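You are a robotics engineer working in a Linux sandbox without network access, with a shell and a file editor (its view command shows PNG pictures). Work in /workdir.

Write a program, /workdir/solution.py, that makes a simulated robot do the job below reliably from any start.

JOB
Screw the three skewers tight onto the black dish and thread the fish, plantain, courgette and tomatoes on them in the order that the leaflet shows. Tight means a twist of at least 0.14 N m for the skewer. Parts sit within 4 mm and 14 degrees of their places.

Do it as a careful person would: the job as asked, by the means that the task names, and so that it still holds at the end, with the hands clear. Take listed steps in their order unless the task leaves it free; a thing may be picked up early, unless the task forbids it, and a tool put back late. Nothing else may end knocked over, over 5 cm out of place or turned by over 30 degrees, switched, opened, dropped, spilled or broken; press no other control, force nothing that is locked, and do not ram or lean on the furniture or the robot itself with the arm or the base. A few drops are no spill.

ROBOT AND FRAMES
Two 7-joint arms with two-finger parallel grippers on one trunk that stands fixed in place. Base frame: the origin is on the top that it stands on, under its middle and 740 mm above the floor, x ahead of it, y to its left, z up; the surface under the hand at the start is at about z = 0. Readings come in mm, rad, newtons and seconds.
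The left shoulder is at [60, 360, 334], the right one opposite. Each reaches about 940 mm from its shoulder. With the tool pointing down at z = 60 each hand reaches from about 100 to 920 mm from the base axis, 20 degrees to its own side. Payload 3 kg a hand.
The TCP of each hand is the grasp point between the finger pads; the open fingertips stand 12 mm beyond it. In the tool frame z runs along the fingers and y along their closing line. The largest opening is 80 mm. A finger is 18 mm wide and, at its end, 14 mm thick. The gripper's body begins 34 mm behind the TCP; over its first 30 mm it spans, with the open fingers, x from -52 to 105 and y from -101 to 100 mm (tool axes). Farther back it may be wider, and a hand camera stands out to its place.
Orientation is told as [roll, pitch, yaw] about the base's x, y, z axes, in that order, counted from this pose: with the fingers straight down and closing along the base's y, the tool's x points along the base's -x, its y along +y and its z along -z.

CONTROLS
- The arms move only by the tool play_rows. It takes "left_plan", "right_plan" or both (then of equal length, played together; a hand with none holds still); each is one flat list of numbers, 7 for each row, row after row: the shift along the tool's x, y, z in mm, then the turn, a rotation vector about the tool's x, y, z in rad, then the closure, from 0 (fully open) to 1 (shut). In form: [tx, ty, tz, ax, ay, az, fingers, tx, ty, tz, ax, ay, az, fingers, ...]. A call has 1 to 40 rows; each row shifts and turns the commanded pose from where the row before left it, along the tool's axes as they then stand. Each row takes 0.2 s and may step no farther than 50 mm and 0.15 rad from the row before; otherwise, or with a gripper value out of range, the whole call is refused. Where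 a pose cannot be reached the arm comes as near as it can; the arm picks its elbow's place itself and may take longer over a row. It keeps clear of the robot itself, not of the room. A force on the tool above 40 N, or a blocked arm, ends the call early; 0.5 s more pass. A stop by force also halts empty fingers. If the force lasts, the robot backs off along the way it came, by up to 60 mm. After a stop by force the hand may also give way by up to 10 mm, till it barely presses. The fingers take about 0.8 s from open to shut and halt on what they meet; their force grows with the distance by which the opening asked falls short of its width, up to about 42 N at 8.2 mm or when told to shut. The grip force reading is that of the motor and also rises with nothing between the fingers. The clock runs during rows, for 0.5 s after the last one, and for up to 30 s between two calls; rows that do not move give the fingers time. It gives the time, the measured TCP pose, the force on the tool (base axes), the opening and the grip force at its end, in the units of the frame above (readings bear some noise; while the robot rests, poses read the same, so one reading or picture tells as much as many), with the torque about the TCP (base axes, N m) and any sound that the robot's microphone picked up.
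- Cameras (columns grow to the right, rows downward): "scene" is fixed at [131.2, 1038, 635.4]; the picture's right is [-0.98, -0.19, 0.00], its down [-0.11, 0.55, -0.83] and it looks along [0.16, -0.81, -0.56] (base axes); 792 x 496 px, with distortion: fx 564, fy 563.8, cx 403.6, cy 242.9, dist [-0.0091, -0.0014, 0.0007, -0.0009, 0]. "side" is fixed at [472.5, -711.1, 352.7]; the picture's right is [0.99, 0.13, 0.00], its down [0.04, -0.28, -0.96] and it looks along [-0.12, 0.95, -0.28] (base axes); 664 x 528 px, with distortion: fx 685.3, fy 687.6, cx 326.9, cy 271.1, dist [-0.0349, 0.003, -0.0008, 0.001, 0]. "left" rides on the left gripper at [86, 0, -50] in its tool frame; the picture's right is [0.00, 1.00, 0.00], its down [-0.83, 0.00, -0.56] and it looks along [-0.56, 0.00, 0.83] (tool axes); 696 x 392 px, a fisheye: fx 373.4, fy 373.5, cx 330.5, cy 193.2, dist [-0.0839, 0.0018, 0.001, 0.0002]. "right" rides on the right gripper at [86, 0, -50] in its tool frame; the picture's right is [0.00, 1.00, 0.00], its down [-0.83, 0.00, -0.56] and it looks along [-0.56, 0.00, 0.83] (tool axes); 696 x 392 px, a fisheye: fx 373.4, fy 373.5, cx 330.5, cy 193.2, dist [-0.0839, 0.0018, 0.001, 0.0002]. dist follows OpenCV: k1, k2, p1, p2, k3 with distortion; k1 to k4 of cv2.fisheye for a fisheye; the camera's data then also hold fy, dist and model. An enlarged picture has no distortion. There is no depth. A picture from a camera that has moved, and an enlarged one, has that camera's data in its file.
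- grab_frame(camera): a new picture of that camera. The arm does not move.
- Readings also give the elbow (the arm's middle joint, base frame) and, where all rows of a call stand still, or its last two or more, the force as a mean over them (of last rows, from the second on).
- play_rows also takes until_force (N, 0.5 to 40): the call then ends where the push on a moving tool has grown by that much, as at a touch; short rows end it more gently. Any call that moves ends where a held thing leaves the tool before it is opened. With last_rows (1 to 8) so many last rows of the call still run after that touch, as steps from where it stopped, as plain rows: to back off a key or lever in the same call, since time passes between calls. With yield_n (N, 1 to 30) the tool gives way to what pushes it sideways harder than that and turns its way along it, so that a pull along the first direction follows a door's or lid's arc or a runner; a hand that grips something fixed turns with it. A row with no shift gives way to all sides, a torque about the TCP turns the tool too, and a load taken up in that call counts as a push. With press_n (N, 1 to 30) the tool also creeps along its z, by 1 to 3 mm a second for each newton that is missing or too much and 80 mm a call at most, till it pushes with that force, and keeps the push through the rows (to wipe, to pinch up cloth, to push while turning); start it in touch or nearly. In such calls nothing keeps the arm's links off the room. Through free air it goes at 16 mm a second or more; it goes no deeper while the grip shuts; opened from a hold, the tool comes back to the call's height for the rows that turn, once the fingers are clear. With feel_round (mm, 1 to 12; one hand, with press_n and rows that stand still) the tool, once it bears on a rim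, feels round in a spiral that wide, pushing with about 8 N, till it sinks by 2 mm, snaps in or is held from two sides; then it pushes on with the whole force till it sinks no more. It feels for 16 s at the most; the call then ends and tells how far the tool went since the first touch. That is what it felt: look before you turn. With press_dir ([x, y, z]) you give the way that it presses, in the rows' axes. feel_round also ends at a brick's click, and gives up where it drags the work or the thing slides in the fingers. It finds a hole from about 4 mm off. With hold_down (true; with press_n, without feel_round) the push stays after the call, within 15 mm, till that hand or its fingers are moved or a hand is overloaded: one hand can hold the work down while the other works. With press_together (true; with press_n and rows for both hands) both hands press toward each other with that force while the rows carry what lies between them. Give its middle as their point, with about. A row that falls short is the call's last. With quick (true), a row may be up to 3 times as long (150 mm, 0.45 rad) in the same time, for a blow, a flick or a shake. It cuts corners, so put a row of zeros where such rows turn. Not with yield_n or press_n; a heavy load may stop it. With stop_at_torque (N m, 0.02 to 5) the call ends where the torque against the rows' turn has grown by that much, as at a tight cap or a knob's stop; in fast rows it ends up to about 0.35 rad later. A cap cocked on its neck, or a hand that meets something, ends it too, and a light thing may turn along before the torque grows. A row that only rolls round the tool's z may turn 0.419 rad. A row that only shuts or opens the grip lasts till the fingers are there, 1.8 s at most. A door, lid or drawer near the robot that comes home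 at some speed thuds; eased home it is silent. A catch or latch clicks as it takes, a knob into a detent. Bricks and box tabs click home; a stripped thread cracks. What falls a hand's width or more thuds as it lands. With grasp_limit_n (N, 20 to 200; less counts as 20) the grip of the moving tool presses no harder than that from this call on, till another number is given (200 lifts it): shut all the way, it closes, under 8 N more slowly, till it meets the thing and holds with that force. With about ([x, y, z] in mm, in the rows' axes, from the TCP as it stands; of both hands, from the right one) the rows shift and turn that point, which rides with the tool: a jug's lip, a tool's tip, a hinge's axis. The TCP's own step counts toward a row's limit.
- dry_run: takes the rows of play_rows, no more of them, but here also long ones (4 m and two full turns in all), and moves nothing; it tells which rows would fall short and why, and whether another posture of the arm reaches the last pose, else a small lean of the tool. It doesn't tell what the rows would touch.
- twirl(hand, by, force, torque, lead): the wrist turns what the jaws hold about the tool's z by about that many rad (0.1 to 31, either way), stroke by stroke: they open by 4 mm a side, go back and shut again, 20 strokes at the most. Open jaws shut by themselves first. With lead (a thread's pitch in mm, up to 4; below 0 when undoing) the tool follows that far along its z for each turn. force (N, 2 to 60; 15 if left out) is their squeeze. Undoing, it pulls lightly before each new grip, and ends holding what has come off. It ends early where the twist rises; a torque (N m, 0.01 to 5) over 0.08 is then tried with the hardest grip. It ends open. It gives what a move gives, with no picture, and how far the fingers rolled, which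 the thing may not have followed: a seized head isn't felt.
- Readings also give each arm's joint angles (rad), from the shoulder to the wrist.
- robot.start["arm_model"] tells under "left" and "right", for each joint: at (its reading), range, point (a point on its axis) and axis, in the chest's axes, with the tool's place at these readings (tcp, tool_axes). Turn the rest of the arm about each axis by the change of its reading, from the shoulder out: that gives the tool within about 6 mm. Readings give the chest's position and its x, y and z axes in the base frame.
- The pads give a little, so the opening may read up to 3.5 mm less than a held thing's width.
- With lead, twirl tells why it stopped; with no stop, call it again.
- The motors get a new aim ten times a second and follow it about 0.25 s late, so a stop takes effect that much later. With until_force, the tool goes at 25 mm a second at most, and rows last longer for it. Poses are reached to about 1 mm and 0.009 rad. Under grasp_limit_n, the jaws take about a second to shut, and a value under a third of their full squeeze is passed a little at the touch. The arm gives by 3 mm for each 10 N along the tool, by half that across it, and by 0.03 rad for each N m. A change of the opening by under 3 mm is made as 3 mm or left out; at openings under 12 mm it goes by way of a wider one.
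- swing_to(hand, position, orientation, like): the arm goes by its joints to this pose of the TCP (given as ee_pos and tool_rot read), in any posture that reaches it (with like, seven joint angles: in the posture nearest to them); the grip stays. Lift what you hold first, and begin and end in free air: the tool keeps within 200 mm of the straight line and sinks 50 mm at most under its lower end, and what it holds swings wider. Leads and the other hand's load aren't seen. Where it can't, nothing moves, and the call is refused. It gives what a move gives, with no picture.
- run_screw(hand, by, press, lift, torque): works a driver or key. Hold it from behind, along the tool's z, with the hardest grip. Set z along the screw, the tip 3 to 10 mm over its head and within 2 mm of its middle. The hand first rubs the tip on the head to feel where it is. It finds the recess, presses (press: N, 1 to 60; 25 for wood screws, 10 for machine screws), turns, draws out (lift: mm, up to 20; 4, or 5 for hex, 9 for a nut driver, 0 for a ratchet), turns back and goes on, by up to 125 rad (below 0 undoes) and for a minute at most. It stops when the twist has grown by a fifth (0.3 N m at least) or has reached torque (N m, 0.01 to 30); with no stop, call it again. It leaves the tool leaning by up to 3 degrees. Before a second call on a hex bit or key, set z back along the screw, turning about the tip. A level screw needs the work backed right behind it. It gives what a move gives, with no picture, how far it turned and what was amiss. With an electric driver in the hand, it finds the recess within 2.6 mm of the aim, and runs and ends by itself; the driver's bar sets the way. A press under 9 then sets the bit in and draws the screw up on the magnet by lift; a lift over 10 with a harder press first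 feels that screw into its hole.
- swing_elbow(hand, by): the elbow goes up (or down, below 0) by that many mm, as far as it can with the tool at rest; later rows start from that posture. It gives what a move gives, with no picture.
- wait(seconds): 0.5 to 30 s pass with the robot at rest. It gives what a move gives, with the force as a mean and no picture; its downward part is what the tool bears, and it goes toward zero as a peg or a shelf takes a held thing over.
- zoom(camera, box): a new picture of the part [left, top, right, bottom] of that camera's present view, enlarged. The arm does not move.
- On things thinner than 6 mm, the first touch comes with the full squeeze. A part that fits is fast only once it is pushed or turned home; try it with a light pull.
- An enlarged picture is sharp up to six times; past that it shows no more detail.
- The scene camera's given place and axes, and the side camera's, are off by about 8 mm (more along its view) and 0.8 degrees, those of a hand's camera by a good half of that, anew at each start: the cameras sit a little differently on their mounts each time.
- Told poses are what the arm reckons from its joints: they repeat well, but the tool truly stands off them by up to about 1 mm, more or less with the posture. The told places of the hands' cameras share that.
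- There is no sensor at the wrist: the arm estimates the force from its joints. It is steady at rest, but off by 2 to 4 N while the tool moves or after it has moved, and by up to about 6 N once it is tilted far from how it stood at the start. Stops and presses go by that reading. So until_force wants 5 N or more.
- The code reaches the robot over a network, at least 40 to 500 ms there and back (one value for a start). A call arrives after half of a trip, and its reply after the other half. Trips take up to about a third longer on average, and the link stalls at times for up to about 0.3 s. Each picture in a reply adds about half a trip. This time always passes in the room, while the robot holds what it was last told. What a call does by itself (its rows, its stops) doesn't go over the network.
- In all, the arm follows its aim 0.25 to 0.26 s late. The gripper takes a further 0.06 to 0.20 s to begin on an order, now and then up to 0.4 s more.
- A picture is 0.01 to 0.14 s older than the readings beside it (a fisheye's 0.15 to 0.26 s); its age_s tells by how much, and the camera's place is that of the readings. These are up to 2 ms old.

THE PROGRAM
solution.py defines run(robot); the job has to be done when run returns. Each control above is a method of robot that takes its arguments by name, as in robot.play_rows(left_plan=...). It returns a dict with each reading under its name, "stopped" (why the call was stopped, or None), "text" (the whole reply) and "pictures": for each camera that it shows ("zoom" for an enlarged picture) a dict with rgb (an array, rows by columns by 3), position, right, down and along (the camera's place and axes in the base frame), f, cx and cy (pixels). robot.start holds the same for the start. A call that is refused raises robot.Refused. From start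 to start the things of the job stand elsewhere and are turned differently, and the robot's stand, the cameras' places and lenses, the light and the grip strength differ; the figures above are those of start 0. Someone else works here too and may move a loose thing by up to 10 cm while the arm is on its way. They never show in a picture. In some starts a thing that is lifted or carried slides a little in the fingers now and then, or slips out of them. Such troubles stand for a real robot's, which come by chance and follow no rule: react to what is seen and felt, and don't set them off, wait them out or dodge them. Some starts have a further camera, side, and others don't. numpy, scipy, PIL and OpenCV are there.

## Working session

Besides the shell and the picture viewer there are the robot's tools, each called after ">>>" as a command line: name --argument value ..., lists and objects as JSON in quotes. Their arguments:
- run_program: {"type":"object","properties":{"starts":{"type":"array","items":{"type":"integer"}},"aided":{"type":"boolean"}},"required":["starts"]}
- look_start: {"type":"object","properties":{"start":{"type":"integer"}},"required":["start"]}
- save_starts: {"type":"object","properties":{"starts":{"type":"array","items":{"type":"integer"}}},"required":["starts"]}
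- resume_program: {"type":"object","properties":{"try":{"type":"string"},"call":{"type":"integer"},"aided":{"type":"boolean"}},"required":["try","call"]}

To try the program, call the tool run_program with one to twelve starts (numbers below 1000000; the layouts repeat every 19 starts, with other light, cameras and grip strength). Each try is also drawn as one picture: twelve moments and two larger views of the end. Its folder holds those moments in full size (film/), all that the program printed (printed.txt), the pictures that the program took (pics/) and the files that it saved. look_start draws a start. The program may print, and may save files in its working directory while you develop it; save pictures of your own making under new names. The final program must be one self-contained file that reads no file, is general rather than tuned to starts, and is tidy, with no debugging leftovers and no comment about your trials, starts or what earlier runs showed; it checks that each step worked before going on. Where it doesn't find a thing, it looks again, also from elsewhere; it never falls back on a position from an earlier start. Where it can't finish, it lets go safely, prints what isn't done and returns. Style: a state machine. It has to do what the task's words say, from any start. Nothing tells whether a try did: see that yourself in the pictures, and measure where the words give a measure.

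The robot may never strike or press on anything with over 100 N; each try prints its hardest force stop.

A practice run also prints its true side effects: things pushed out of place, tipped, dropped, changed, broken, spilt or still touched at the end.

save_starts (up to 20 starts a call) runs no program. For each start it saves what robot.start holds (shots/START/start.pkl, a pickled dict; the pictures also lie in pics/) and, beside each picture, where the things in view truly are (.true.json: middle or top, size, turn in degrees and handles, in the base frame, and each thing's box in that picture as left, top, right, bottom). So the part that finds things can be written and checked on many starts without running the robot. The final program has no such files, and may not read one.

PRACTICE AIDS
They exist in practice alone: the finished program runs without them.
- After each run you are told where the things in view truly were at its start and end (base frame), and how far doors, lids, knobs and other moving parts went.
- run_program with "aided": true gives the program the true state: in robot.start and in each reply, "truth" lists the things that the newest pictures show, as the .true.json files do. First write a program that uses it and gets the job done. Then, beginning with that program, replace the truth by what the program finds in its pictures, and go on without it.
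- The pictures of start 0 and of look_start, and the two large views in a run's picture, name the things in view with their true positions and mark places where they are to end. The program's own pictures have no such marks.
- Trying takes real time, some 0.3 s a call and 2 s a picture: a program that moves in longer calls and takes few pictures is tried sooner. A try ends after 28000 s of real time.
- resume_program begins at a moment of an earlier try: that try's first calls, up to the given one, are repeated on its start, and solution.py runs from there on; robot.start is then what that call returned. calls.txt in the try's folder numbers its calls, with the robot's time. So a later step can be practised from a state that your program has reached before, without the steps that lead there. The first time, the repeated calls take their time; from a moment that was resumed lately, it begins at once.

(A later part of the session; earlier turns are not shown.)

```bash
cd /workdir; cat src/g_plan.py; cat src/dev.py
```

```text
from f_scene import *

CRUISE = 235.0
CRUISE_GAP = 15.0
LEAST_GAP = 2.5
STROKE = 3 * np.pi / TEETH  # a tooth and a half: a nut that follows the fingers looks most unlike before
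LEANS = np.radians([0, 15, 30, 45, 55, -15, -30, -45, -60, -75, 65, 75, 90])
YAWS = np.arange(24) * np.pi / 12


def clearance(obstacles, p, R, boxes):
    """How far the boxes of a hand at this pose keep from the obstacles, up to 25 mm."""
    local = (obstacles[:, :3] - p) @ R
    slack = obstacles[:, 3:] + 25
    near = ((local > boxes[:, 0].min(axis=0) - slack) & (local < boxes[:, 1].max(axis=0) + slack)).all(axis=1)
    outside = np.maximum(np.maximum(boxes[:, 0] - local[near, None], local[near, None] - boxes[:, 1]), 0)
    return (np.linalg.norm(outside, axis=2) - obstacles[near, 3:]).min(initial=25)


def gap(obstacles, p, R, boxes):
    """The clearance with the table and the wall counted in; the table's height is known best."""
    placed = corners(boxes).reshape(-1, 3) @ R.T + p
    return min(clearance(obstacles, p, R, boxes), 2 * placed[:, 2].min(), WALL + 25 - placed[:, 0].max())


def arm_gap(arm, obstacles, posture):
    """How far the forearm and the wrist keep from the wall and the obstacles."""
    points = arm.joints.forward(posture)[2]
    links = np.linspace(points[3], points[4], 4)[1:]
    others = obstacles[len(ROBOT_COLUMNS) :]
    nearest = np.linalg.norm(links[:, None] - others[:, :3], axis=2).min(initial=200)
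    return min(nearest, WALL + 25 - links[:, 0].max()) - 75


def around(obstacles, point, radius):
    """The robot's columns and the other obstacles near a point of the table."""
    near = np.linalg.norm(obstacles[:, :2] - point[:2], axis=1) < radius
    near[: len(ROBOT_COLUMNS)] = True
    return obstacles[near]


def cruise(held):
    """The height at which a hand, with what it holds, passes over the skewers."""
    return CRUISE + 95 * (held is not None and held.kind is SKEWER)


class Descent:
    """A hand's way down: from the top straight down to where it is ready, and on to its end."""

    def __init__(self, arm, p, R, opening, back=45 * UP, held=None, drawback=0.0, stroke=0.0):
        self.arm, self.p, self.R, self.opening = arm, p, R, opening
        self.held, self.drawback = held, drawback
        self.turned = turn("z", -stroke) @ R
        self.ready = p + back
        self.top = np.r_[self.ready[:2], cruise(held)]
        self.posture = None

    def possible(self, obstacles):
        """Whether the whole way is within reach and free."""
        joints, boxes = self.arm.joints, hand_boxes(self.opening)
        self.posture = posture = joints.posture(self.top, self.R)
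        for p, R in [(p, self.R) for p in (*np.linspace(self.top, self.ready, 3), self.p)] + [(self.p, self.turned)]:
            posture = None if posture is None else joints.solve(p, R, posture, free=ELBOW_UP, margin=0.05)
            if posture is None or arm_gap(self.arm, obstacles, posture) < 5:
                return False
        way = np.r_[np.linspace(self.p, self.ready, 6), np.linspace(self.ready, self.top, 12)[1:]]
        gaps = [gap(obstacles, p, self.R, boxes) for p in way]
        return min(*gaps, gap(obstacles, self.p, self.turned, boxes)) >= LEAST_GAP and gaps[-1] > CRUISE_GAP

    def cost(self, obstacles):
        """Low for an upright hand with room round it, a relaxed wrist and a middling reach."""
        boxes = hand_boxes(self.opening)
        room = gap(obstacles, self.p, self.R, boxes)
        if room < LEAST_GAP:
            return np.inf
        lowest = self.p[2] + (corners(boxes) @ self.R[2]).min()
        beside = clearance(obstacles[obstacles[:, 2] + obstacles[:, 3] > lowest], self.p, self.R, boxes)
        out = self.p - 210 * self.R[:, 2] - self.arm.joints.shoulder
        twist = np.arccos(np.clip(-unit(out[:2]) @ unit(self.R[:2, 0] + 1e-6), -1, 1))
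        lean = np.arccos(np.clip(-self.R[2, 2], -1, 1))
        cramped = 0.2 * max(0, 12 - beside) + 0.1 * max(0, 5 - room)
        return cramped + 1.5 * lean + 0.1 * twist + abs(np.linalg.norm(out) - 450) / 400 + self.drawback


def usable(descents, obstacles):
    """Those of the descents that are possible, the best first."""
    descents = list(descents)
    if descents:
        obstacles = around(obstacles, descents[0].p, 400)
        nearby = around(obstacles, descents[0].p, 230)
        costs = [descent.cost(nearby) for descent in descents]
        yield from (descents[i] for i in np.argsort(costs) if costs[i] < np.inf and descents[i].possible(obstacles))


def free(arm, obstacles, posture, boxes):
    p, R = arm.joints.forward(posture)[:2]
    return gap(obstacles, p, R, boxes) > CRUISE_GAP - 3 and arm_gap(arm, obstacles, posture) > 0


def routes(arm, obstacles, goal, boxes):
    """The postures on each free way to the goal: straight there, or drawn in so as not to sweep wide."""
    start = arm.read("joint angles")
    drawn_in = [np.r_[a, DRAWN_IN, b] for a, b in np.linspace(start, goal, 3)[:, [0, 6]]]
    for stops in ([goal], [drawn_in[1], goal], [drawn_in[0], goal], [drawn_in[2], goal], [*drawn_in[::2], goal]):
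        way = np.vstack([np.linspace(a, b, 9)[1:] for a, b in zip([start, *stops], stops)])[::-1]
        if all(free(arm, obstacles, q, boxes) for q in way):
            yield stops


def viewpoint(target, R, shift=0.0):
    """The TCP's place from which the camera looks at the target, or by the shift beside it."""
    sight = R @ CAMERA_SIGHT
    p = target - R @ CAMERA + shift * R[:, 1]
    return p + sight * (CRUISE - p[2]) / sight[2]


def look_poses(arm, obstacles, target, earlier, wish=None):
    """Poses for a look at the target, from the best down; each differs from the earlier sights."""
    here, options = arm.aim, []
    for yaw, lean in itertools.product(YAWS[::2], np.radians([34, 17, 0, 50, 62])):
        R = hand_axes(yaw, lean)
        p, sight = viewpoint(target, R), R @ CAMERA_SIGHT
        apart = min([np.arccos(min(1, sight @ other)) for other in earlier], default=1)
        offsets = obstacles[:, :3] - target
        in_line = (offsets @ -sight > 40) & (np.linalg.norm(np.cross(offsets, sight), axis=1) < obstacles[:, 3] + 22)
        cost = np.linalg.norm(p - here[0]) / 400 + np.linalg.norm(rotvec(here[1].T @ R)) / 3
        cost += 2 * in_line.any() + 5 * max(0, 0.55 - apart) + (0 if earlier else 8 * (1 + sight[2]))
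        cost += 0 if wish is None else 4 * (sight @ wish)
        options.append((cost, p, R))
    for _, p, R in sorted(options, key=lambda option: option[0]):
        yield p, R


def taking(arm, thing, axes, p, R, **options):
    """The descent that takes a thing, and the thing as the tool's frame will have it."""
    held = Thing(thing.kind, (thing.centre - p) @ R, R.T @ axes)
    return Descent(arm, p, R, held.opening(), held=held, **options)


def grasps(arm, thing):
    """Ways to take a skewer by its rod, or a piece of food across its hole or else by its ends."""
    kind = thing.kind
    if kind is SKEWER and thing.lies():
        for spin, lean, far, lift in itertools.product(YAWS, LEANS[-2:], (36, 48, 60, 75), (2, 4, 6, 8)):
            R = thing.axes @ hand_axes(spin, lean)
            if R[2, 2] < -0.65:
                p = thing.centre + far * thing.axes[:, 2] - lift * R[:, 2]
                yield taking(arm, thing, thing.axes, p, R, back=-45 * R[:, 2], drawback=lift / 5 + far / 60)
        return
    if kind is SKEWER:
        p = thing.centre + GRIP_HEIGHT * thing.axes[:, 2]
        for spin, lean in itertools.product(YAWS, LEANS[:5]):
            yield taking(arm, thing, thing.axes, p, thing.axes @ hand_axes(spin, lean))
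        return
    hands = [(hand_axes(spin, lean), kind is FISH and i % 6 > 0) for i, spin in enumerate(YAWS) for lean in LEANS]
    hands += [(turn("x", np.pi / 2) @ hand_axes(0, lean), True) for lean in YAWS]
    for axes, (hand, awkward) in itertools.product((thing.axes, thing.axes @ turn("y", np.pi)), hands):
        R = axes @ hand
        if axes[2, 2] > -0.5 and R[2, 2] < -0.55 and R[2, 0] > -0.3 and abs(R[2, 1]) < 0.62:
            up = unit(UP - R[2, 1] * R[:, 1])
            best, highest = (0, 8) if kind is TOMATO else (6, (kind.body @ axes.T @ up).max() + 3)
            for lift in np.arange(best / 2, highest, 2 if kind is TOMATO else 3):
                drawback = lift / 30 + max(0, lift - best - 3) / 4 + awkward
                yield taking(arm, thing, axes, thing.centre + lift * up, R, back=-45 * R[:, 2], drawback=drawback)


def carrying(arm, held, centre, axes, **options):
    """The descent that brings what the hand holds to this pose."""
    R = axes @ held.axes.T
    return Descent(arm, centre - R @ held.centre, R, held.opening(), held=held, **options)


def deliveries(arm, held, dish, post):
    """The descents that bring what the hand holds onto a stud or a skewer, turned as the leaflet shows."""
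    kind = held.kind
    square = abs(held.axes[1, 2]) < 0.1 and (kind is not FISH or abs(held.axes[1]).max() > 0.99)
    if not (square and -0.3 < np.arctan2(held.axes[0, 2], -held.axes[2, 2]) < 1.05):
        return []
    spins = {FISH: [0], PLANTAIN: np.arange(5) * 0.4 * np.pi}.get(kind, YAWS)
    poses = [dish.axes @ turn("z", spin) for spin in spins]
    if kind is SKEWER:
        return [carrying(arm, held, dish.stud(post.index, NUT_TOP), axes, back=22 * UP) for axes in poses]
    depth = 29 - held.centre @ held.axes[:, 2]
    back = (depth + kind.height / 2 + 12) * UP
    return [carrying(arm, held, dish.stud(post.index, TIP - depth), axes, back=back) for axes in poses]


def free_spots(scene, obstacles):
    """Places on the bare table with room for a hand, the roomiest and most central first."""
    taken = ~scene.bare
    for i, j in np.round((obstacles[:, :2] - FLOOR[0, 0]) / CELL).astype(int):
        if 0 <= i < taken.shape[0] and 0 <= j < taken.shape[1]:
            taken[i, j] = True
    room = ndimage.distance_transform_edt(~taken) * CELL
    worth = np.minimum(room, 70) - np.linalg.norm((FLOOR - [380, 0]) * [1.5, 1], axis=2) / 12
    worth[room < 36] = -np.inf
    spots = []
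    while len(spots) < 8 and np.isfinite(worth.max()):
        spots.append(FLOOR[np.unravel_index(worth.argmax(), worth.shape)])
        worth[np.linalg.norm(FLOOR - spots[-1], axis=2) < 90] = -np.inf
    return spots


def upright(held):
    """The poses in which a held thing stands, or will fall upright, each with its drawback."""
    tilts = {SKEWER: [0], TOMATO: [0, 0.2, -0.2]}.get(held.kind, [0, 0.25, -0.25, 0.5, -0.5])
    return [(held.axes.T @ turn("y", t) @ held.axes, 3 * abs(t)) for t in tilts if abs(held.axes[1, 2]) < 0.1]


def set_downs(arm, held, spot, poses):
    """The descents that put the held thing on a spot, in one of these poses but turned any way round."""
    for yaw, (pose, drawback) in itertools.product(YAWS[::2], poses):
        axes = turn("z", yaw) @ pose
        yield carrying(arm, held, np.r_[spot, Thing(held.kind, 0 * UP, axes).depth() + 0.5], axes, drawback=drawback)


def rod_grasps(arm, dish, post):
    """Ways to take a skewer on its stud with the hand upright, so that the wrist can spin it."""
    return [Descent(arm, dish.stud(post.index, NUT_TOP + GRIP_HEIGHT + 3), hand_axes(yaw), 40) for yaw in YAWS]


def nut_grasps(arm, dish, post):
    """Ways to take the nut with the hand leaning so that the rod passes beside palm and camera."""
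    for yaw, roll in itertools.product(YAWS, np.radians([7, -7])):
        R = hand_axes(dish.numbers[2] + yaw, np.radians(40), roll)
        yield Descent(arm, dish.stud(post.index, NUT_TOP + 0.5), R, 40, 25 * UP, stroke=STROKE)
# ---- development hooks
import pickle,time as _t,os,glob,sys as _sys
RESUME=None
np.set_printoptions(suppress=True,precision=2,linewidth=200)
D=dict(time=0,truth=[],shots=[],state='',n=0,job=None)
def _kind(n): return {k.name:k for k in (*KINDS,SKEWER)}[n]
class _P(pickle.Pickler):
    def persistent_id(s,o):
        if isinstance(o,Kind): return ('kind',o.name)
        if isinstance(o,Proxy): return ('robot',)
        if isinstance(o,type) and o.__name__ in('Job','Arm','Scene','Dish','WoodenBoard','BlueBoard','Post','Thing','Descent','Kinematics'): return ('class',o.__name__)
        if isinstance(o,dict) and 'pictures' in o: return ('reading',{k:v for k,v in o.items() if k not in('pictures','truth')})
class _U(pickle.Unpickler):
    def persistent_load(s,p): return _kind(p[1]) if p[0]=='kind' else D['robot'] if p[0]=='robot' else globals()[p[1]] if p[0]=='class' else p[1]
_L=open('log.txt','a')
_print=print
def print(*a,**k): _print(*a,file=_L,flush=True); _print(*a) if not str(a[0]).startswith(('  ','==')) else None
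def log(*a): print('  ',*a)
class Proxy:
    def __init__(s,r): s.r=r; s.start=r.start; s.Refused=r.Refused
    def __getattr__(s,n):
        def f(**k):
            D['n']+=1
            try: r=getattr(s.r,n)(**k)
            except s.Refused as e: log('REFUSED',n,str(e)[:80],np.round(k.get('position',0))); raise
            D['time']=r.get('time',D['time'])
            if r.get('pictures'):
                T=r.get('truth') or []; D['truth']=T['things'] if isinstance(T,dict) else T
            h=k.get('hand') or ('left' if 'left_plan' in k else 'right')
            extra=[l for l in r['text'].split('\n') if not l.startswith(('left','right','chest','time','stopped'))] if n in('twirl','play_rows','swing_to','wait') else []
            if n=='dry_run':
                if 'every row is in reach' not in r['text']: log('DRY',r['text'][:300])
                return r
            if r.get('stopped') or any(extra) or any(x in k for x in('until_force','stop_at_torque','grasp_limit_n','press_n')):
                log('#%d'%D['n'],n,{a:b for a,b in k.items() if a in('until_force','stop_at_torque','grasp_limit_n','press_n')},r[h+'_ee_pos'],'F',r[h+'_force'],'Tz',r[h+'_ft_torque'][2],'op',r[h+'_opening'],r[h+'_gripper_force'],(r['stopped'] or '')[:110].replace('the force on the tool changed by as much as was asked; the commanded pose now lies on the row','TOUCH'),' | '.join(extra)[:300])
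            return r
        return f
def truth_of(kind,c):
    T=[t for t in D['truth'] if kind.name in t['name'] and t['size'][0]<60]
    if not T: return ''
    def cen(t): return np.array(t['centre'],float)-([0,0,54] if kind is SKEWER else 0)
    t=min(T,key=lambda t:np.linalg.norm(cen(t)-c)); return 'err %s tilt %s yaw %s'%((c-cen(t)).round(1),t['tilt'],t['yaw'])
def _pose(A): return 'tilt %.0f yaw %.0f'%(np.degrees(np.arccos(min(1,A[2,2]))),np.degrees(np.arctan2(A[1,0],A[0,0])))
_adj=adjusted
def adjusted(g,c,A,*a,**k):
    r=_adj(g,c,A,*a,**k); who=_sys._getframe(1).f_code.co_name
    if who not in('fit_piece','<listcomp>','slide'): log(who,g[0].kind.name,r[0].round(1),'d',(r[0]-c).round(1),_pose(r[1]),'q %.2f'%r[2],'||',truth_of(g[0].kind,r[0]))
    return r
_fp=fit_piece
def fit_piece(g):
    r=_fp(g); log('fit',len(g),r[0].round(1),_pose(r[1]),'q %.2f'%r[2],'||',truth_of(g[0].kind,r[0])); return r
_fl=fit_lying
def fit_lying(v,n):
    r=_fl(v,n); log('lying',r[0].round(1),r[1][:,2].round(2),'q %.2f'%r[2],'||',truth_of(SKEWER,r[0]+54*r[1][:,2]-54*UP)); return r
_rf=Dish.refitted
def _refitted(s,*a):
    d,q=_rf(s,*a); log('dish',d.numbers.round(3),'d',(d.numbers-s.numbers).round(2),'q %.2f'%q); return d,q
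Dish.refitted=_refitted
_cal=Job.calibrate
def _calibrate(s,arm,v):
    _cal(s,arm,v); log('calibrated',arm.side,arm.mount[:3],np.degrees(arm.mount[3:]),'swell %.2f'%arm.swell,s.scene.dish.numbers,[(t['centre'],t['yaw']) for t in D['truth'] if 'dish' in t['name']])
Job.calibrate=_calibrate
_beg=Job.begin
def _begin(s,d):
    r=_beg(s,d)
    if r: d=s.descent; log('descent',d.arm.side,d.p.round(),'yaw %.0f lean %.0f roll %.0f'%(np.degrees(np.arctan2(-d.R[0,1],d.R[1,1])),np.degrees(np.arcsin(d.R[2,0])),np.degrees(np.arcsin(d.R[2,1]))),d.held and (d.held.centre.round(1),d.held.axes[:,2].round(2)))
    else: log('no descent')
    return r
Job.begin=_begin
_view=Arm.view
def _v(s,pic):
    v=_view(s,pic); j=D['job']; q={k:x for k,x in pic.items() if k!='rgb'}; q['png']=cv2.imencode('.png',pic['rgb'])[1]
    D['shots'].append(dict(state=D['state'],n=D['n'],hand=s.side,pic=q,p=s.pose()[0],R=s.pose()[1],mount=s.mount,T=s.table,swell=s.swell,opening=float(s.read('opening')),truth=D['truth'],kind=j.thing and j.thing.kind.name,
        thing=j.thing and (j.thing.centre,j.thing.axes),held=j.held and (j.held.centre,j.held.axes),dish=j.scene.dish and j.scene.dish.numbers,post=j.post and (j.post.index,j.post.threaded)))
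    return v
Arm.view=_v
_ease=Arm.ease_shut
def _e(s,*a):
    n=D['n']; _ease(s,*a); log('eased',D['n']-n,'%.2f'%(80-80*s.closure),s.read('opening'),s.read('gripper_force'))
Arm.ease_shut=_e
_slide=Job.slide
def _s(s):
    r=_slide(s); c=s.held_pose()[0]; log('slide %.1f'%r,'grip',s.arm.read('opening'),s.arm.read('gripper_force'),truth_of(s.held.kind,c)); return r
Job.slide=_s
_feel=Arm.feel
def _f(s,p,R,step=3,**k):
    r=_feel(s,p,R,step,**k); j=D['job']
    if D['state']=='thread' and j.held and 'until_force' in k: log('depth %.1f'%(TIP-j.mouth()[2]),'off',(j.mouth()-j.scene.dish.stud(j.post.index,0))[:2].round(1),'STOP' if r else '')
    return r
Arm.feel=_f
_kn=knurl
def knurl(v,c):
    k=_kn(v,c); log('knurl','%.2f'%np.cos(k-D.get('k',k)).mean(),[t['yaw'] for t in D['truth'] if np.linalg.norm(np.array(t['centre'][:2])-c[:2])<6 and t['centre'][2]>50]); D['k']=k; return k
def peek(s,tag):
    if not D['truth']: return
    D['robot'].grab_frame(camera='scene'); log('TRUTH',tag,[(t['centre'],t['yaw'],t['tilt']) for t in D['truth'] if np.linalg.norm(np.array(t['centre'][:2])-s.scene.dish.stud(s.post.index,0)[:2])<25])
_tw=Arm.twirl
def _twirl(s,a):
    r=_tw(s,a); peek(D['job'],'twirl'); return r
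Arm.twirl=_twirl
def _wrap(name):
    f=getattr(Job,name)
    def g(s):
        D['state']=name
        with open('st_%04d_%s.pkl'%(D['n'],name),'wb') as o: _P(o).dump(s)
        print('== #%d t=%.0f cpu=%.0f %s %s %s'%(D['n'],D['time'],_t.process_time(),name,s.arm.side,(s.thing.kind.name,s.thing.centre.round(),s.post.index) if s.thing else ''),flush=True)
        r=f(s)
        if name in('tighten','inspect'): peek(s,name)
        if name=='survey': log([(t.kind.name[:4],*t.centre[:2].round().astype(int).tolist()) for t in s.scene.loose])
        return r
    g.__name__=name; setattr(Job,name,g)
for _n in [n for n in 'start survey choose locate pick carry align set_down seat screw tighten thread inspect recover finish report push_down raise_skewer review'.split() if hasattr(Job,n)]: _wrap(_n)
def run(robot):
    D['robot']=robot=Proxy(robot)
    try:
        if RESUME:
            job=_U(open(RESUME,'rb')).load(); n,state=os.path.basename(RESUME)[3:-4].split('_',1); D['n']=int(n)
        else: job,state=Job(robot),'start'
        if RESUME: _sys.path.insert(0,'/workdir/tmp'); __import__('up').upgrade(job)
        D['job']=job; job.run(getattr(job,state))
    finally: pickle.dump(D['shots'],open('shots.pkl','wb'))
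```

```bash
cd /workdir; sed -n 1,290p src/h_job.py
```

```text
from g_plan import *

# The leaflet's three skewers, from the one farthest from the dish's tab, each from the bottom up.
RECIPES = (
    (PLANTAIN, FISH, COURGETTE, TOMATO),
    (COURGETTE, TOMATO, PLANTAIN, FISH),
    (FISH, COURGETTE, TOMATO, PLANTAIN),
)
MOST_TROUBLES = 14
NUT_GRIP = 32  # N; from 12 N on, the fingers slip round the nut only at a twist above 0.14 N m
THREAD_ANGLE = 19.6  # a little more than the thread's three turns
SURVEY_POSES = ((480, 403, 42), (480, 420, 12), (160, 420, 12), (160, 403, 42))  # y, x, lean
CALIBRATION_POSES = (  # yaw from the arm's own direction, lean, sideways shift
    (0, 34, 130),
    (0, 34, -130),
    (0, 5, 0),
    (90, 15, 0),
    (150, 5, 0),
    (-90, 15, 0),
    (-150, 5, 0),
    (60, 45, 0),
    (-60, 45, 0),
    (0, 55, 0),
    (0, 45, 70),
)


class Job:
    """The state machine. Each state does one step, checks it and gives the next state."""

    def __init__(self, robot):
        self.robot = robot
        self.arms = [Arm(robot, "left"), Arm(robot, "right")]
        self.scene = Scene(RECIPES)
        self.post = self.thing = self.held = self.descent = None
        self.surveys = self.troubles = self.misses = 0

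    def run(self, state):
        while state:
            try:
                state = state()
            except (Trouble, self.robot.Refused) as trouble:
                print(f"{state.__name__}: {trouble}")
                self.troubles += 1
                state = self.recover if self.troubles < MOST_TROUBLES + 6 else self.report

    # Getting about

    def use(self, arm):
        """Makes this the working arm, with the other one out of its way."""
        for other in self.arms:
            if other is not arm:
                self.park(other)
        self.arm = arm

    def park(self, arm):
        if not arm.parked:
            self.arm, side = arm, arm.outward
            if not any(self.go(np.array([x, side * 740, 430.0]), hand_axes(side * 1.3, 0.2)) for x in (150, 260)):
                raise Trouble(f"the {arm.side} arm has no way aside")
            arm.parked = True

    def go(self, p, R):
        """Brings the working hand to a pose in free air; False where there is no way."""
        arm, boxes = self.arm, hand_boxes(80)
        goal = arm.joints.posture(p, R)
        if goal is None:
            return False
        if self.held:
            load = self.held.balls()[:, :3]
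            boxes = np.r_[boxes, [[load.min(axis=0) - 5, load.max(axis=0) + 5]]]
        arm.rise(cruise(self.held))
        for stops in routes(arm, self.scene.obstacles(self.held and self.thing), goal, boxes):
            if all(arm.swing(*arm.joints.forward(q)[:2], q) for q in stops[:-1]):
                return arm.swing(p, R, goal)
        return False

    def begin(self, descents):
        """Brings a hand to the top of the first of these descents that it can get to."""
        for descent in itertools.islice(descents, 12):
            self.use(descent.arm)
            if self.go(descent.top, descent.R) and descent.arm.can_pass([descent.ready, descent.p]):
                self.descent = descent
                return True
        return False

    def with_either_arm(self, descents, without):
        """The usable descents of the working arm, and then those of the other."""
        for arm in sorted(self.arms, key=lambda arm: arm is not self.arm):
            yield from itertools.islice(usable(descents(arm), self.scene.obstacles(without)), 6)

    def lower(self, below=0.0, step=4, force=8):
        """Goes to the end of the descent, or so far below; gives by how much something stopped the hand."""
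        descent = self.descent
        end = descent.p - below * UP
        stopped = self.arm.feel(end, descent.R, step, until_force=force)
        return np.linalg.norm(self.arm.pose()[0] - end) if stopped else 0.0

    def withdraw(self):
        """Goes back up the way that the hand came down."""
        arm, descent = self.arm, self.descent
        if descent and arm.aim[0][2] < descent.ready[2] - 2:
            way = unit(descent.ready - descent.p)
            arm.move(arm.aim[0] + way * (descent.ready[2] - arm.aim[0][2]) / way[2], arm.aim[1], 12)
        self.descent = None
        arm.rise(cruise(self.held))

    def release(self, opening):
        self.arm.open(opening)
        self.held = None
        self.withdraw()

    def holds(self, held):
        """Whether the fingers have such a thing; a tomato may lie between them with next to no force."""
        arm, breadth = self.arm, held.breadth()
        if held.kind is TOMATO and arm.read("gripper_force") < 0.8:
            return arm.read("opening") < 35 and Glimpse(arm.picture(), TOMATO, arm.pose()[0]).found
        return arm.read("gripper_force") > 0.7 and 0.7 * breadth - 1 < arm.read("opening") < breadth + 7

    def held_pose(self):
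        p, R = self.arm.pose()
        return p + R @ self.held.centre, R @ self.held.axes

    def look(self, target, earlier, wish=None):
        """A wide view of the target, along another sight than the earlier ones."""
        for p, R in look_poses(self.arm, around(self.scene.obstacles(), target, 250), target, earlier, wish):
            if self.go(p, R):
                earlier.append(R @ CAMERA_SIGHT)
                return self.arm.picture()
        raise Trouble("there is no place to look from")

    def check_dish(self, view):
        """Measures the dish anew; False where it is not as it was, and had to be looked for."""
        scene, swell = self.scene, self.arm.swell
        hiding = [post.balls(scene.dish) for post in scene.posts]
        if self.held:
            hiding.append(Thing(self.held.kind, *self.held_pose()).balls())
        dish, quality = scene.dish.refitted([view.without(hiding)], swell, 10)
        if quality > 0.4 and np.linalg.norm(dish.stud(0, 0) - scene.dish.stud(0, 0)) < 8:
            scene.dish = dish
            return True
        self.withdraw()
        self.troubles += 0.5
        sights, views = [], []
        for _ in range(4):
            views.append(self.look(dish.stud(1, 15), sights))
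            dish, quality = (scene.find_dish(views, swell) or dish).refitted(views, swell, 10)
            if quality > 0.5 and len(views) > 1:
                scene.dish = dish
                return False
        raise Trouble("the dish is not to be seen")

    # States: getting to know the table

    def start(self):
        for arm in self.arms:
            p, R = arm.aim
            arm.feel(np.r_[p[:2], max(p[2], 400)], R, 35)
        return self.survey

    def survey(self):
        """Maps the table and lists the things on it, from somewhere else each time."""
        scene, views = self.scene, {}
        aside = (0, 1, -1)[self.surveys % 3]
        self.surveys += 1
        self.thing = None
        for arm in sorted(self.arms, key=lambda arm: arm is not self.arm):
            self.use(arm)
            arm.open(80)
            poses = [([x, arm.outward * y + 90 * aside, 430.0], np.radians(lean)) for y, x, lean in SURVEY_POSES]
            views[arm] = [arm.picture() for p, lean in poses if self.go(np.array(p), hand_axes(0.3 * aside, lean))]
        every = [view for some in views.values() for view in some]
        scene.map_table(every)
        dish = scene.find_dish(every)
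        if dish is None:
            raise Trouble("the dish is not to be seen")
        scene.dish = dish
        for arm in sorted(self.arms, key=lambda arm: arm is not self.arm):
            if not arm.mount.any():
                self.calibrate(arm, views[arm])
        scene.map_table(every)
        scene.find_things(every)
        return self.choose

    def calibrate(self, arm, surveyed):
        """Measures how a hand's camera sits on its mount, from the dish's outline in many views."""
        self.use(arm)
        dish, views = self.scene.dish, []
        target = dish.stud(1, 15)
        ahead = np.arctan2(*(target - arm.joints.shoulder)[1::-1])
        for yaw, lean, shift in CALIBRATION_POSES:
            R = hand_axes(ahead + np.radians(yaw), np.radians(lean))
            if len(views) < 6 and self.go(viewpoint(target, R, shift), R):
                views.append(arm.picture())
        near = [view for view in surveyed if np.linalg.norm((view.eye - target)[:2]) < 330]
        outlines = [outline for outline in (dish.outline(view, 28) for view in views + near) if len(outline.pixels) > 100]

        def misfit(x):
            for outline in outlines:
                outline.view.place(x[3:9])
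            return np.concatenate([Dish(*x[:3]).misfit(outline, x[9]) for outline in outlines])

        if len(outlines) < 4:
            raise Trouble("too few views show the dish")
        spread = [10, 10, 0.1, 3, 3, 3, 0.005, 0.005, 0.005, 0.3]
        either_way = [np.r_[dish.numbers + [0, 0, half_turn], np.zeros(6), -0.6] for half_turn in (0, np.pi)]
        x = max((fit(misfit, start, spread) for start in either_way), key=lambda x: agreement(misfit(x)))
        if agreement(misfit(x)) < 0.65:
            raise Trouble("the views of the dish do not agree")
        self.scene.dish, arm.mount, arm.swell = Dish(*x[:3]), x[3:9], x[9]
        for view in surveyed:
            view.place(arm.mount)

    def choose(self):
        """Picks the next step: first the skewers, then the food layer by layer."""
        posts = self.scene.posts
        layer = min(post.threaded for post in posts)
        self.thing, self.misses = None, 0
        self.post = self.next_post()
        if layer == len(RECIPES[0]) or self.troubles >= MOST_TROUBLES:
            return self.finish
        if self.post is None:
            wanted = [(post, post.recipe[layer]) for post in posts if post.threaded == layer]
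        elif self.post.has_skewer:
            return self.tighten if self.post.screwed else self.screw
        else:
            wanted = [(self.post, SKEWER)]
        things = [(post, thing) for post, kind in wanted for thing in self.scene.loose if thing.kind is kind]
        if not things:
            raise Trouble(f"no {wanted[0][1].name} is to be seen")
        arm, self.post, self.thing = min(((arm, *pair) for arm in self.arms for pair in things), key=self.effort)
        self.use(arm)
        return self.locate

    def next_post(self):
        """The post to work on, in an order that leaves a way to every nut; if it can be, the middle one first."""
        posts = [post for post in self.scene.posts if not post.tight]
        posts.sort(key=lambda post: (not post.has_skewer, post.index != 1))
        if len(posts) > 1 and not posts[0].has_skewer:
            for order in itertools.permutations(posts):
                if all(self.nut_in_reach(post, order[:i]) for i, post in enumerate(order)):
                    return order[0]
        return posts[0] if posts else None

    def nut_in_reach(self, post, standing):
        dish = self.scene.dish
        skewers = [Thing(SKEWER, dish.stud(other.index, NUT_TOP)).balls() for other in standing]
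        obstacles = np.vstack([self.scene.obstacles(post), *skewers])
        return any(any(usable(nut_grasps(arm, dish, post), obstacles)) for arm in self.arms)

    def effort(self, option):
        arm, post, thing = option
        places = np.array([thing.centre, self.scene.dish.stud(post.index, 0)])
        reach = np.linalg.norm((places - arm.joints.shoulder)[:, :2], axis=1)
        strain = np.maximum(350 - reach, 0) / 150 + np.maximum(reach - 620, 0) / 60
        return strain.sum() + 0.5 * (arm is not self.arm) + thing.failures

    # States: fetching a thing

    def locate(self):
        """Measures the chosen thing's pose from two or more sides."""
        thing, glimpses, sights, wish = self.thing, [], [], None
        self.arm.open(80)
        for _ in range(6):
            wide, before = self.look(thing.centre, sights, wish), thing.centre
            place = self.scene.follow(wide).get(thing, thing.centre)
            if thing.centre is not before:
                glimpses = []
            glimpse = self.scene.glimpse(self.arm.enlarged(wide, place, 45), thing, place, 12)
            glimpses += [glimpse] * int(glimpse.found)
            if len(sights) > len(glimpses) + 2:
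                break
            if len(glimpses) < 2:
                continue
            centre, axes, quality = self.scene.resting_pose(glimpses)
            if quality < 0.55:
                glimpses = glimpses[-1:]
                continue
            turned = skin_sides([g.view for g in glimpses], centre, axes) if thing.kind is FISH else [axes]
            thing.centre, thing.axes = centre, turned[0]
            if len(turned) == 1 or len(glimpses) > 3:
                return self.pick
            wish = unit(sum(-axes[:, 1] * [1, 1, 0] for axes in turned[:2]) + 0.01 * turned[0][:, 1] * [-1, -1, 0])
        self.scene.unconfirmed.append(thing)
        raise Trouble(f"the {thing.kind.name} is not where it was")

    def to_post(self, arm, held):
        """The usable descents that bring a held thing onto its post."""
        scene = self.scene
```

```bash
cd /workdir; sed -n 290,570p src/h_job.py
```

```text
        scene = self.scene
        return usable(deliveries(arm, held, scene.dish, self.post), scene.obstacles(self.post, self.thing))

    def to_stand(self, arm, held):
        """Those that stand it upright on the bare table, where it can be taken anew."""
        return self.to_table(arm, held, upright(held))

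    def to_table(self, arm, held, poses=None):
        """Those that put it on the bare table, as it lay unless poses are given."""
        obstacles = self.scene.obstacles(self.thing)
        for spot in free_spots(self.scene, obstacles):
            yield from usable(set_downs(arm, held, spot, [(self.thing.axes, 0)] if poses is None else poses), obstacles)

    def good_grasps(self):
        """The usable grasps from which the thing can be brought to its post, then those that lead to a new grip."""
        obstacles, verdicts = self.scene.obstacles(self.thing), {}
        arms = sorted(self.arms, key=lambda arm: arm is not self.arm)
        for ways, arm in itertools.product((self.to_post, self.to_stand, self.to_table), arms):
            for grasp in usable(grasps(arm, self.thing), obstacles):
                held = grasp.held
                shape = held.axes if held.kind is FISH else held.axes[:, 2]
                key = ways, arm, tuple(shape.round(1).ravel()), held.centre.round(-1).sum()
                if key not in verdicts:
                    verdicts[key] = any(ways(arm, held))
                if verdicts[key]:
                    yield grasp

    def pick(self):
        """Takes the thing, after a last look from close by."""
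        thing = self.thing
        if not self.begin(self.good_grasps()):
            print(f"pick: there is no way to take this {thing.kind.name}")
            thing.failures += 3
            self.troubles += 1
            return self.choose
        arm, grasp = self.arm, self.descent
        arm.open(grasp.opening)
        arm.move(grasp.ready, grasp.R)
        centre, quality = thing.centre, 1.0
        if not (thing.kind is SKEWER and thing.lies()):
            glimpse = self.scene.glimpse(arm.picture(), thing, thing.centre, 9)
            centre, _, quality = adjusted([glimpse], thing.centre, thing.axes, 3 * np.eye(3)[:2])
        if quality < 0.4 or np.linalg.norm(centre - thing.centre) > 4:
            self.withdraw()
            thing.failures += 0.5
            self.troubles += 0.25
            return self.locate if self.troubles < MOST_TROUBLES else self.finish
        shift = (centre - thing.centre) / 2
        thing.centre, grasp.p = thing.centre + shift, grasp.p + shift
        if self.lower(step=5) > 3:
            raise Trouble(f"something stopped the hand short of the {thing.kind.name}")
        if thing.kind is TOMATO:
            arm.ease_shut(33.2, 30.3)
        else:
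            arm.shut(200 if thing.kind is SKEWER else 20)
        if not self.holds(grasp.held):
            raise Trouble(f"the fingers did not get the {thing.kind.name}")
        self.held = grasp.held
        self.held.centre += (grasp.p - arm.pose()[0]) @ grasp.R * [1, 0, 1]
        self.withdraw()
        return self.carry

    def carry(self):
        """Brings the held thing over its post, or sets it down where this grip will not do."""
        self.check_hold()
        return self.align if self.begin(self.to_post(self.arm, self.held)) else self.set_down

    def check_hold(self):
        if not self.holds(self.held):
            raise Trouble(f"the {self.held.kind.name} has slipped out of the fingers")

    def slide(self):
        """How far the held piece shows to have slid in the fingers, across the camera's sight."""
        wide, (centre, axes), R = self.arm.picture(), self.held_pose(), self.arm.pose()[1]
        across = unit(np.cross(centre - wide.eye, R[:, 1]))
        found = adjusted([Glimpse(wide, self.held.kind, centre, 14)], centre, axes, [4 * across, R[:, 1]])[0]
        return (found - centre) @ across

    def find_nut(self, wide):
        """Measures where the held skewer's nut hangs; far aside means that it has turned in the fingers."""
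        (centre, axes), (p, R), held = self.held_pose(), self.arm.pose(), self.held
        glimpse = Glimpse(self.arm.enlarged(wide, centre, 45), SKEWER, centre, 18)
        aside = [4 * np.cross(R[:, 1], axes[:, 2]), R[:, 1]]
        for shifts in (aside, [*aside, 4 * axes[:, 2]]):
            found, _, quality = adjusted([glimpse], centre, axes, shifts)
            if quality > 0.6:
                found = (found - p) @ R
                angle = np.arctan2(*found[::2]) - np.arctan2(*held.centre[::2])
                held.centre, held.axes = found, turn("y", angle * (abs(angle) > 0.045)) @ held.axes
                return

    def align(self):
        """Measures the dish and the held thing, and brings the two into line."""
        arm = self.arm
        for _ in range(4):
            wide = arm.picture()
            self.check_hold()
            if not self.check_dish(wide):
                return self.carry
            self.scene.follow(wide, self.thing)
            if self.held.kind is SKEWER:
                self.find_nut(wide)
            p, R = arm.aim
            options = deliveries(arm, self.held, self.scene.dish, self.post)
            descent = max(options, key=lambda option: np.trace(option.R @ R.T), default=None)
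            if descent is None or not descent.possible(self.scene.obstacles(self.post, self.thing)):
                self.withdraw()
                self.troubles += 0.5
                return self.carry
            self.descent = descent
            if np.linalg.norm((descent.ready - p)[:2]) > 15:
                arm.rise(descent.top[2])
                arm.move(descent.top, descent.R)
            arm.move(descent.ready, descent.R, 25)
            if np.linalg.norm(descent.ready - p) < 5:
                return self.seat if self.held.kind is SKEWER else self.thread
        raise Trouble(f"the {self.held.kind.name} does not come into line")

    def set_down(self):
        """Puts the held thing on the table."""
        self.withdraw()
        self.check_hold()
        if not any(self.begin(ways(self.arm, self.held)) for ways in (self.to_stand, self.to_table)):
            raise Trouble(f"there is no room for the {self.held.kind.name}")
        descent = self.descent
        self.arm.move(descent.ready, descent.R)
        self.lower(below=8 if self.held.kind is SKEWER else 2, step=2, force=6)
        self.thing.centre, self.thing.axes = self.held_pose()[0], None
        self.troubles += 0.25
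        self.release(descent.opening + 10)
        return self.locate if self.troubles < MOST_TROUBLES else self.finish

    # States: fitting a thing

    def seat(self):
        """Sets the skewer's nut over the stud."""
        arm = self.arm
        self.lower(below=1, step=2, force=6)
        if self.held_pose()[0][2] > NUT_TOP + 8:
            arm.feel(*arm.aim, press_n=6, feel_round=4, press_dir=(-UP @ arm.aim[1]).tolist())
        self.check_hold()
        if self.held_pose()[0][2] > NUT_TOP + 8:
            raise Trouble("the nut does not go over the stud")
        self.scene.loose.remove(self.thing)
        self.post.has_skewer, self.held, self.thing = True, None, None
        if arm.aim[1][2, 2] > -0.998:
            self.release(40)
        return self.screw

    def screw(self):
        """Spins the skewer down its thread till it stops."""
        scene, post = self.scene, self.post
        if not self.descent:
            self.reach_post(rod_grasps)
            if not 2.5 < self.arm.shut(200) < 12:
                raise Trouble("the fingers did not get the skewer")
        left, stopped = THREAD_ANGLE, None
        while left > 1 and not stopped:
            rolled, stopped = self.arm.twirl(left)
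            left -= max(rolled, 3)
        if stopped and not ("too hard" in stopped or "twist" in stopped):
            raise Trouble(stopped)
        post.screwed = True
        self.release(26)
        return self.tighten

    def reach_post(self, ways):
        """Brings open fingers round a part of the post's skewer."""
        scene, post = self.scene, self.post
        if not self.begin(self.with_either_arm(lambda arm: ways(arm, scene.dish, post), post)):
            raise Trouble("there is no way to the skewer")
        arm, descent, before = self.arm, self.descent, scene.dish.stud(post.index, 0)
        arm.open(descent.opening)
        if not self.check_dish(arm.picture()):
            return self.reach_post(ways)
        shift = scene.dish.stud(post.index, 0) - before
        descent.p = descent.p + shift
        arm.move(descent.top + shift, descent.R)
        if self.lower(step=6) > 3:
            raise Trouble("something stopped the hand short of the skewer")

    def tighten(self):
        """Turns the nut, stroke by stroke, till its teeth show that it stands while the firm grip slips round it."""
        self.reach_post(nut_grasps)
        arm, post, teeth = self.arm, self.post, []
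        (p, R), nut = arm.aim, self.scene.dish.stud(post.index, NUT_TOP)
        for stroke in range(7):
            if not 18 < arm.shut(NUT_GRIP) < 31 or arm.read("gripper_force") < 12:
                raise Trouble("the fingers did not get the nut")
            arm.move(p, self.descent.turned, 20)
            arm.open(34)
            arm.move(p, R)
            if stroke:
                teeth.append(knurl(arm.enlarged(arm.picture(), nut, 22), nut))
            post.tight = len(teeth) > 1 and np.cos(teeth[-1] - teeth[-2]).mean() > 0.4
            if post.tight:
                break
        self.withdraw()
        post.screwed = post.tight
        self.troubles += 2 * (not post.tight)
        return self.choose

    def mouth(self):
        """The place of the lower end of the held piece's hole."""
        centre, axes = self.held_pose()
        return centre - self.held.kind.height / 2 * axes[:, 2]

    def thread(self):
        """Lowers the piece over the skewer's tip, feeling round for its hole if need be, and lets it slide down."""
        arm, kind, R = self.arm, self.held.kind, self.descent.R
        above = self.scene.dish.stud(self.post.index, TIP + 8)
        aside = [3.5 * turn("z", np.radians(way)) @ np.cross(UP, R[:, 1]) for way in (0, 180, 60, 240, 120, 300)]
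        before = self.slide() if kind is TOMATO else 0.0
        for offset in [0 * UP, *aside]:
            for _ in range(3):
                shift = above + offset - self.mouth()
                if np.linalg.norm(shift) > 0.7:
                    arm.nudge(shift)
            start = arm.aim[0]
            stopped = arm.feel(start - 19 * UP, R, 1.2, until_force=6)
            if self.mouth()[2] < TIP - 4:
                break
            arm.rise(start[2])
        else:
            print(f"thread: the {kind.name} does not go over the tip")
            return self.set_down
        self.check_hold()
        if kind is TOMATO and abs(self.slide() - before) > 2.5:
            print("thread: the tip has pushed the tomato aside")
            return self.set_down
        if not stopped:
            arm.feel(np.r_[start[:2], self.descent.p[2]], R, 3, until_force=6)
        self.release(self.descent.opening)
        return self.inspect

    def inspect(self):
        """Looks whether the piece has come to rest where it belongs."""
        post, kind, dish = self.post, self.thing.kind, self.scene.dish
        place, sights = dish.stud(post.index, post.level(post.threaded) + kind.height / 2), []
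        for looks in range(3):
            wide = self.look(place, sights) if looks else self.arm.picture()
            glimpse = self.scene.glimpse(self.arm.enlarged(wide, place, 45), self.thing, place, 14)
            centre, _, quality = adjusted([glimpse], place, dish.axes, np.diag([1, 1, 8]), [0.2 * UP])
            if quality > 0.3 and np.linalg.norm(centre - place) < 8:
                self.scene.loose.remove(self.thing)
                post.threaded += 1
                return self.choose
        raise Trouble(f"the {kind.name} is not in its place")

    # States: mishaps and the end

    def recover(self):
        """Backs off, and goes on with what the hand still holds or else takes stock."""
        arm = self.arm
        arm.call("wait", seconds=0.5)
        if self.thing:
            self.thing.failures += 1
        if self.held and self.holds(self.held):
            self.withdraw()
            self.misses += 1
            return self.carry if self.misses % 3 and self.troubles < MOST_TROUBLES else self.set_down
        self.release(max(arm.read("opening") + 8 * (self.held is not None or arm.closure == 1), 30))
        return self.survey if self.troubles < MOST_TROUBLES else self.finish

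    def finish(self):
        for arm in sorted(self.arms, key=lambda arm: arm is not self.arm):
            self.park(arm)
        return self.report

    def report(self):
        for post in self.scene.posts:
            missing = [kind.name for kind in post.recipe[post.threaded :]]
            if not post.tight:
                print(f"Not done: skewer {post.index + 1} is not screwed tight.")
            if missing:
                print(f"Not done: skewer {post.index + 1} lacks {', '.join(missing)}.")


def run(robot):
    job = Job(robot)
    job.run(job.start)
```

```bash
cd /workdir; cat tmp/sub.py; cat tmp/x.sh; cat tmp/f; cat tmp/up.py; cat tmp/ld.py; cat build.py
```

```text
def sub(f,a,b):
    f='/workdir/src/'+f; s=open(f).read(); assert s.count(a)==1,(f,s.count(a),a); open(f,'w').write(s.replace(a,b))
def span(f,a,b,new):
    f='/workdir/src/'+f; s=open(f).read(); i=s.index(a); j=s.index(b,i) if b else len(s); open(f,'w').write(s[:i]+new+s[j:])
#!/bin/bash
cd /workdir; f=$(ls /workdir/runs/$1/st_$(printf %04d $2)_*.pkl | tail -1); echo $f; python build.py dev $f; [ -n "$3" ] && cat $3 >> solution.py; true
#!/bin/bash
# filtered log
/workdir/tmp/lg $1 $2 $3 | grep -v "^ #.*'uf': 8.* $\|^ dish\|'lim': 32\|knurl sk\|TRUTH tw" | sed -e 's/F \[[^]]*\] Tz [^ ]* //; s/\.\([], ]\)/\1/g; s/[()]//g' | cut -c1-150
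def upgrade(j):
    import numpy as np
    from scipy import ndimage
    sc=j.scene
    if not hasattr(sc,'unconfirmed'):
        sc.unconfirmed=[]; sc.table=ndimage.binary_erosion(sc.table&~sc.leaflet,iterations=4,border_value=1)
    return j
from sh import *
import h_job
class _U(pickle.Unpickler):
    def persistent_load(s,p): return KN[p[1]] if p[0]=='kind' else None if p[0]=='robot' else getattr(h_job,p[1]) if p[0]=='class' else p[1]
def state(run,n): return _U(open(sorted(glob.glob('/workdir/runs/%s/st_%04d_*.pkl'%(run,n)))[0],'rb')).load()
def ang(R): return 'yaw %.0f lean %.0f roll %.0f'%(np.degrees(np.arctan2(-R[0,1],R[1,1])),np.degrees(np.arcsin(R[2,0])),np.degrees(np.arcsin(R[2,1])))
def why(d,obstacles):
    obstacles=around(obstacles,d.p,400); j,boxes=d.arm.joints,hand_boxes(d.opening)
    g=gap(obstacles,d.p,d.R,boxes)
    if g<LEAST_GAP:
        k=np.argmin([gap(obstacles,d.p,d.R,b[None]) for b in boxes]); i=np.argmin([clearance(o[None],d.p,d.R,boxes[k][None]) for o in obstacles]); return 'end %.0f box %d %s'%(g,k,obstacles[i].round())
    q=j.posture(d.top,d.R)
    if q is None: return 'top reach'
    for p,R in [(p,d.R) for p in (*np.linspace(d.top,d.ready,3),d.p)]+[(d.p,d.turned)]:
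        q=j.solve(p,R,q,free=ELBOW_UP,margin=0.05)
        if q is None: return 'reach'
        if arm_gap(d.arm,obstacles,q)<5: return 'arm gap'
    way=np.r_[np.linspace(d.p,d.ready,6),np.linspace(d.ready,d.top,12)[1:]]; gaps=[gap(obstacles,p,d.R,boxes) for p in way]
    if min(gaps)<LEAST_GAP: return 'way %d %.0f'%(np.argmin(gaps),min(gaps))
    if gaps[-1]<=CRUISE_GAP: return 'top gap %.0f'%gaps[-1]
    if gap(obstacles,d.p,d.turned,boxes)<LEAST_GAP: return 'turned'
    return 'OK'
if __name__=='__main__':
    j=state(sys.argv[1],int(sys.argv[2])); O=j.scene.obstacles(j.thing); print(j.thing.centre,j.thing.axes.T)
    for arm in j.arms:
        for d in list(grasps(arm,j.thing))[1::3]:
            w=why(d,O); print(arm.side,ang(d.R),d.held.axes[:,2].round(2),w,(any(j.to_post(arm,d.held)),any(j.to_stand(arm,d.held))) if w=='OK' else '') if arm.side in sys.argv or w=='OK' else 0
import sys,re,glob
out=[open('/workdir/src/00_head.txt').read()]
for f in sorted(glob.glob('/workdir/src/[a-h]_*.py')):
    out.append(re.sub(r'^from [a-h]_\w+ import \*\n','',open(f).read(),flags=re.M).strip('\n'))
s=out[0]+'\n'+out[1]
for part in out[2:]: s+=('\n\n\n')+part
s+='\n'
if 'dev' in sys.argv: s+='\n\n'+open('/workdir/src/dev.py').read().replace('RESUME=None','RESUME=%r'%(sys.argv[2] if len(sys.argv)>2 else None))
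open('/workdir/solution.py','w').write(s); print(len(s.split('\n')),'lines')
```

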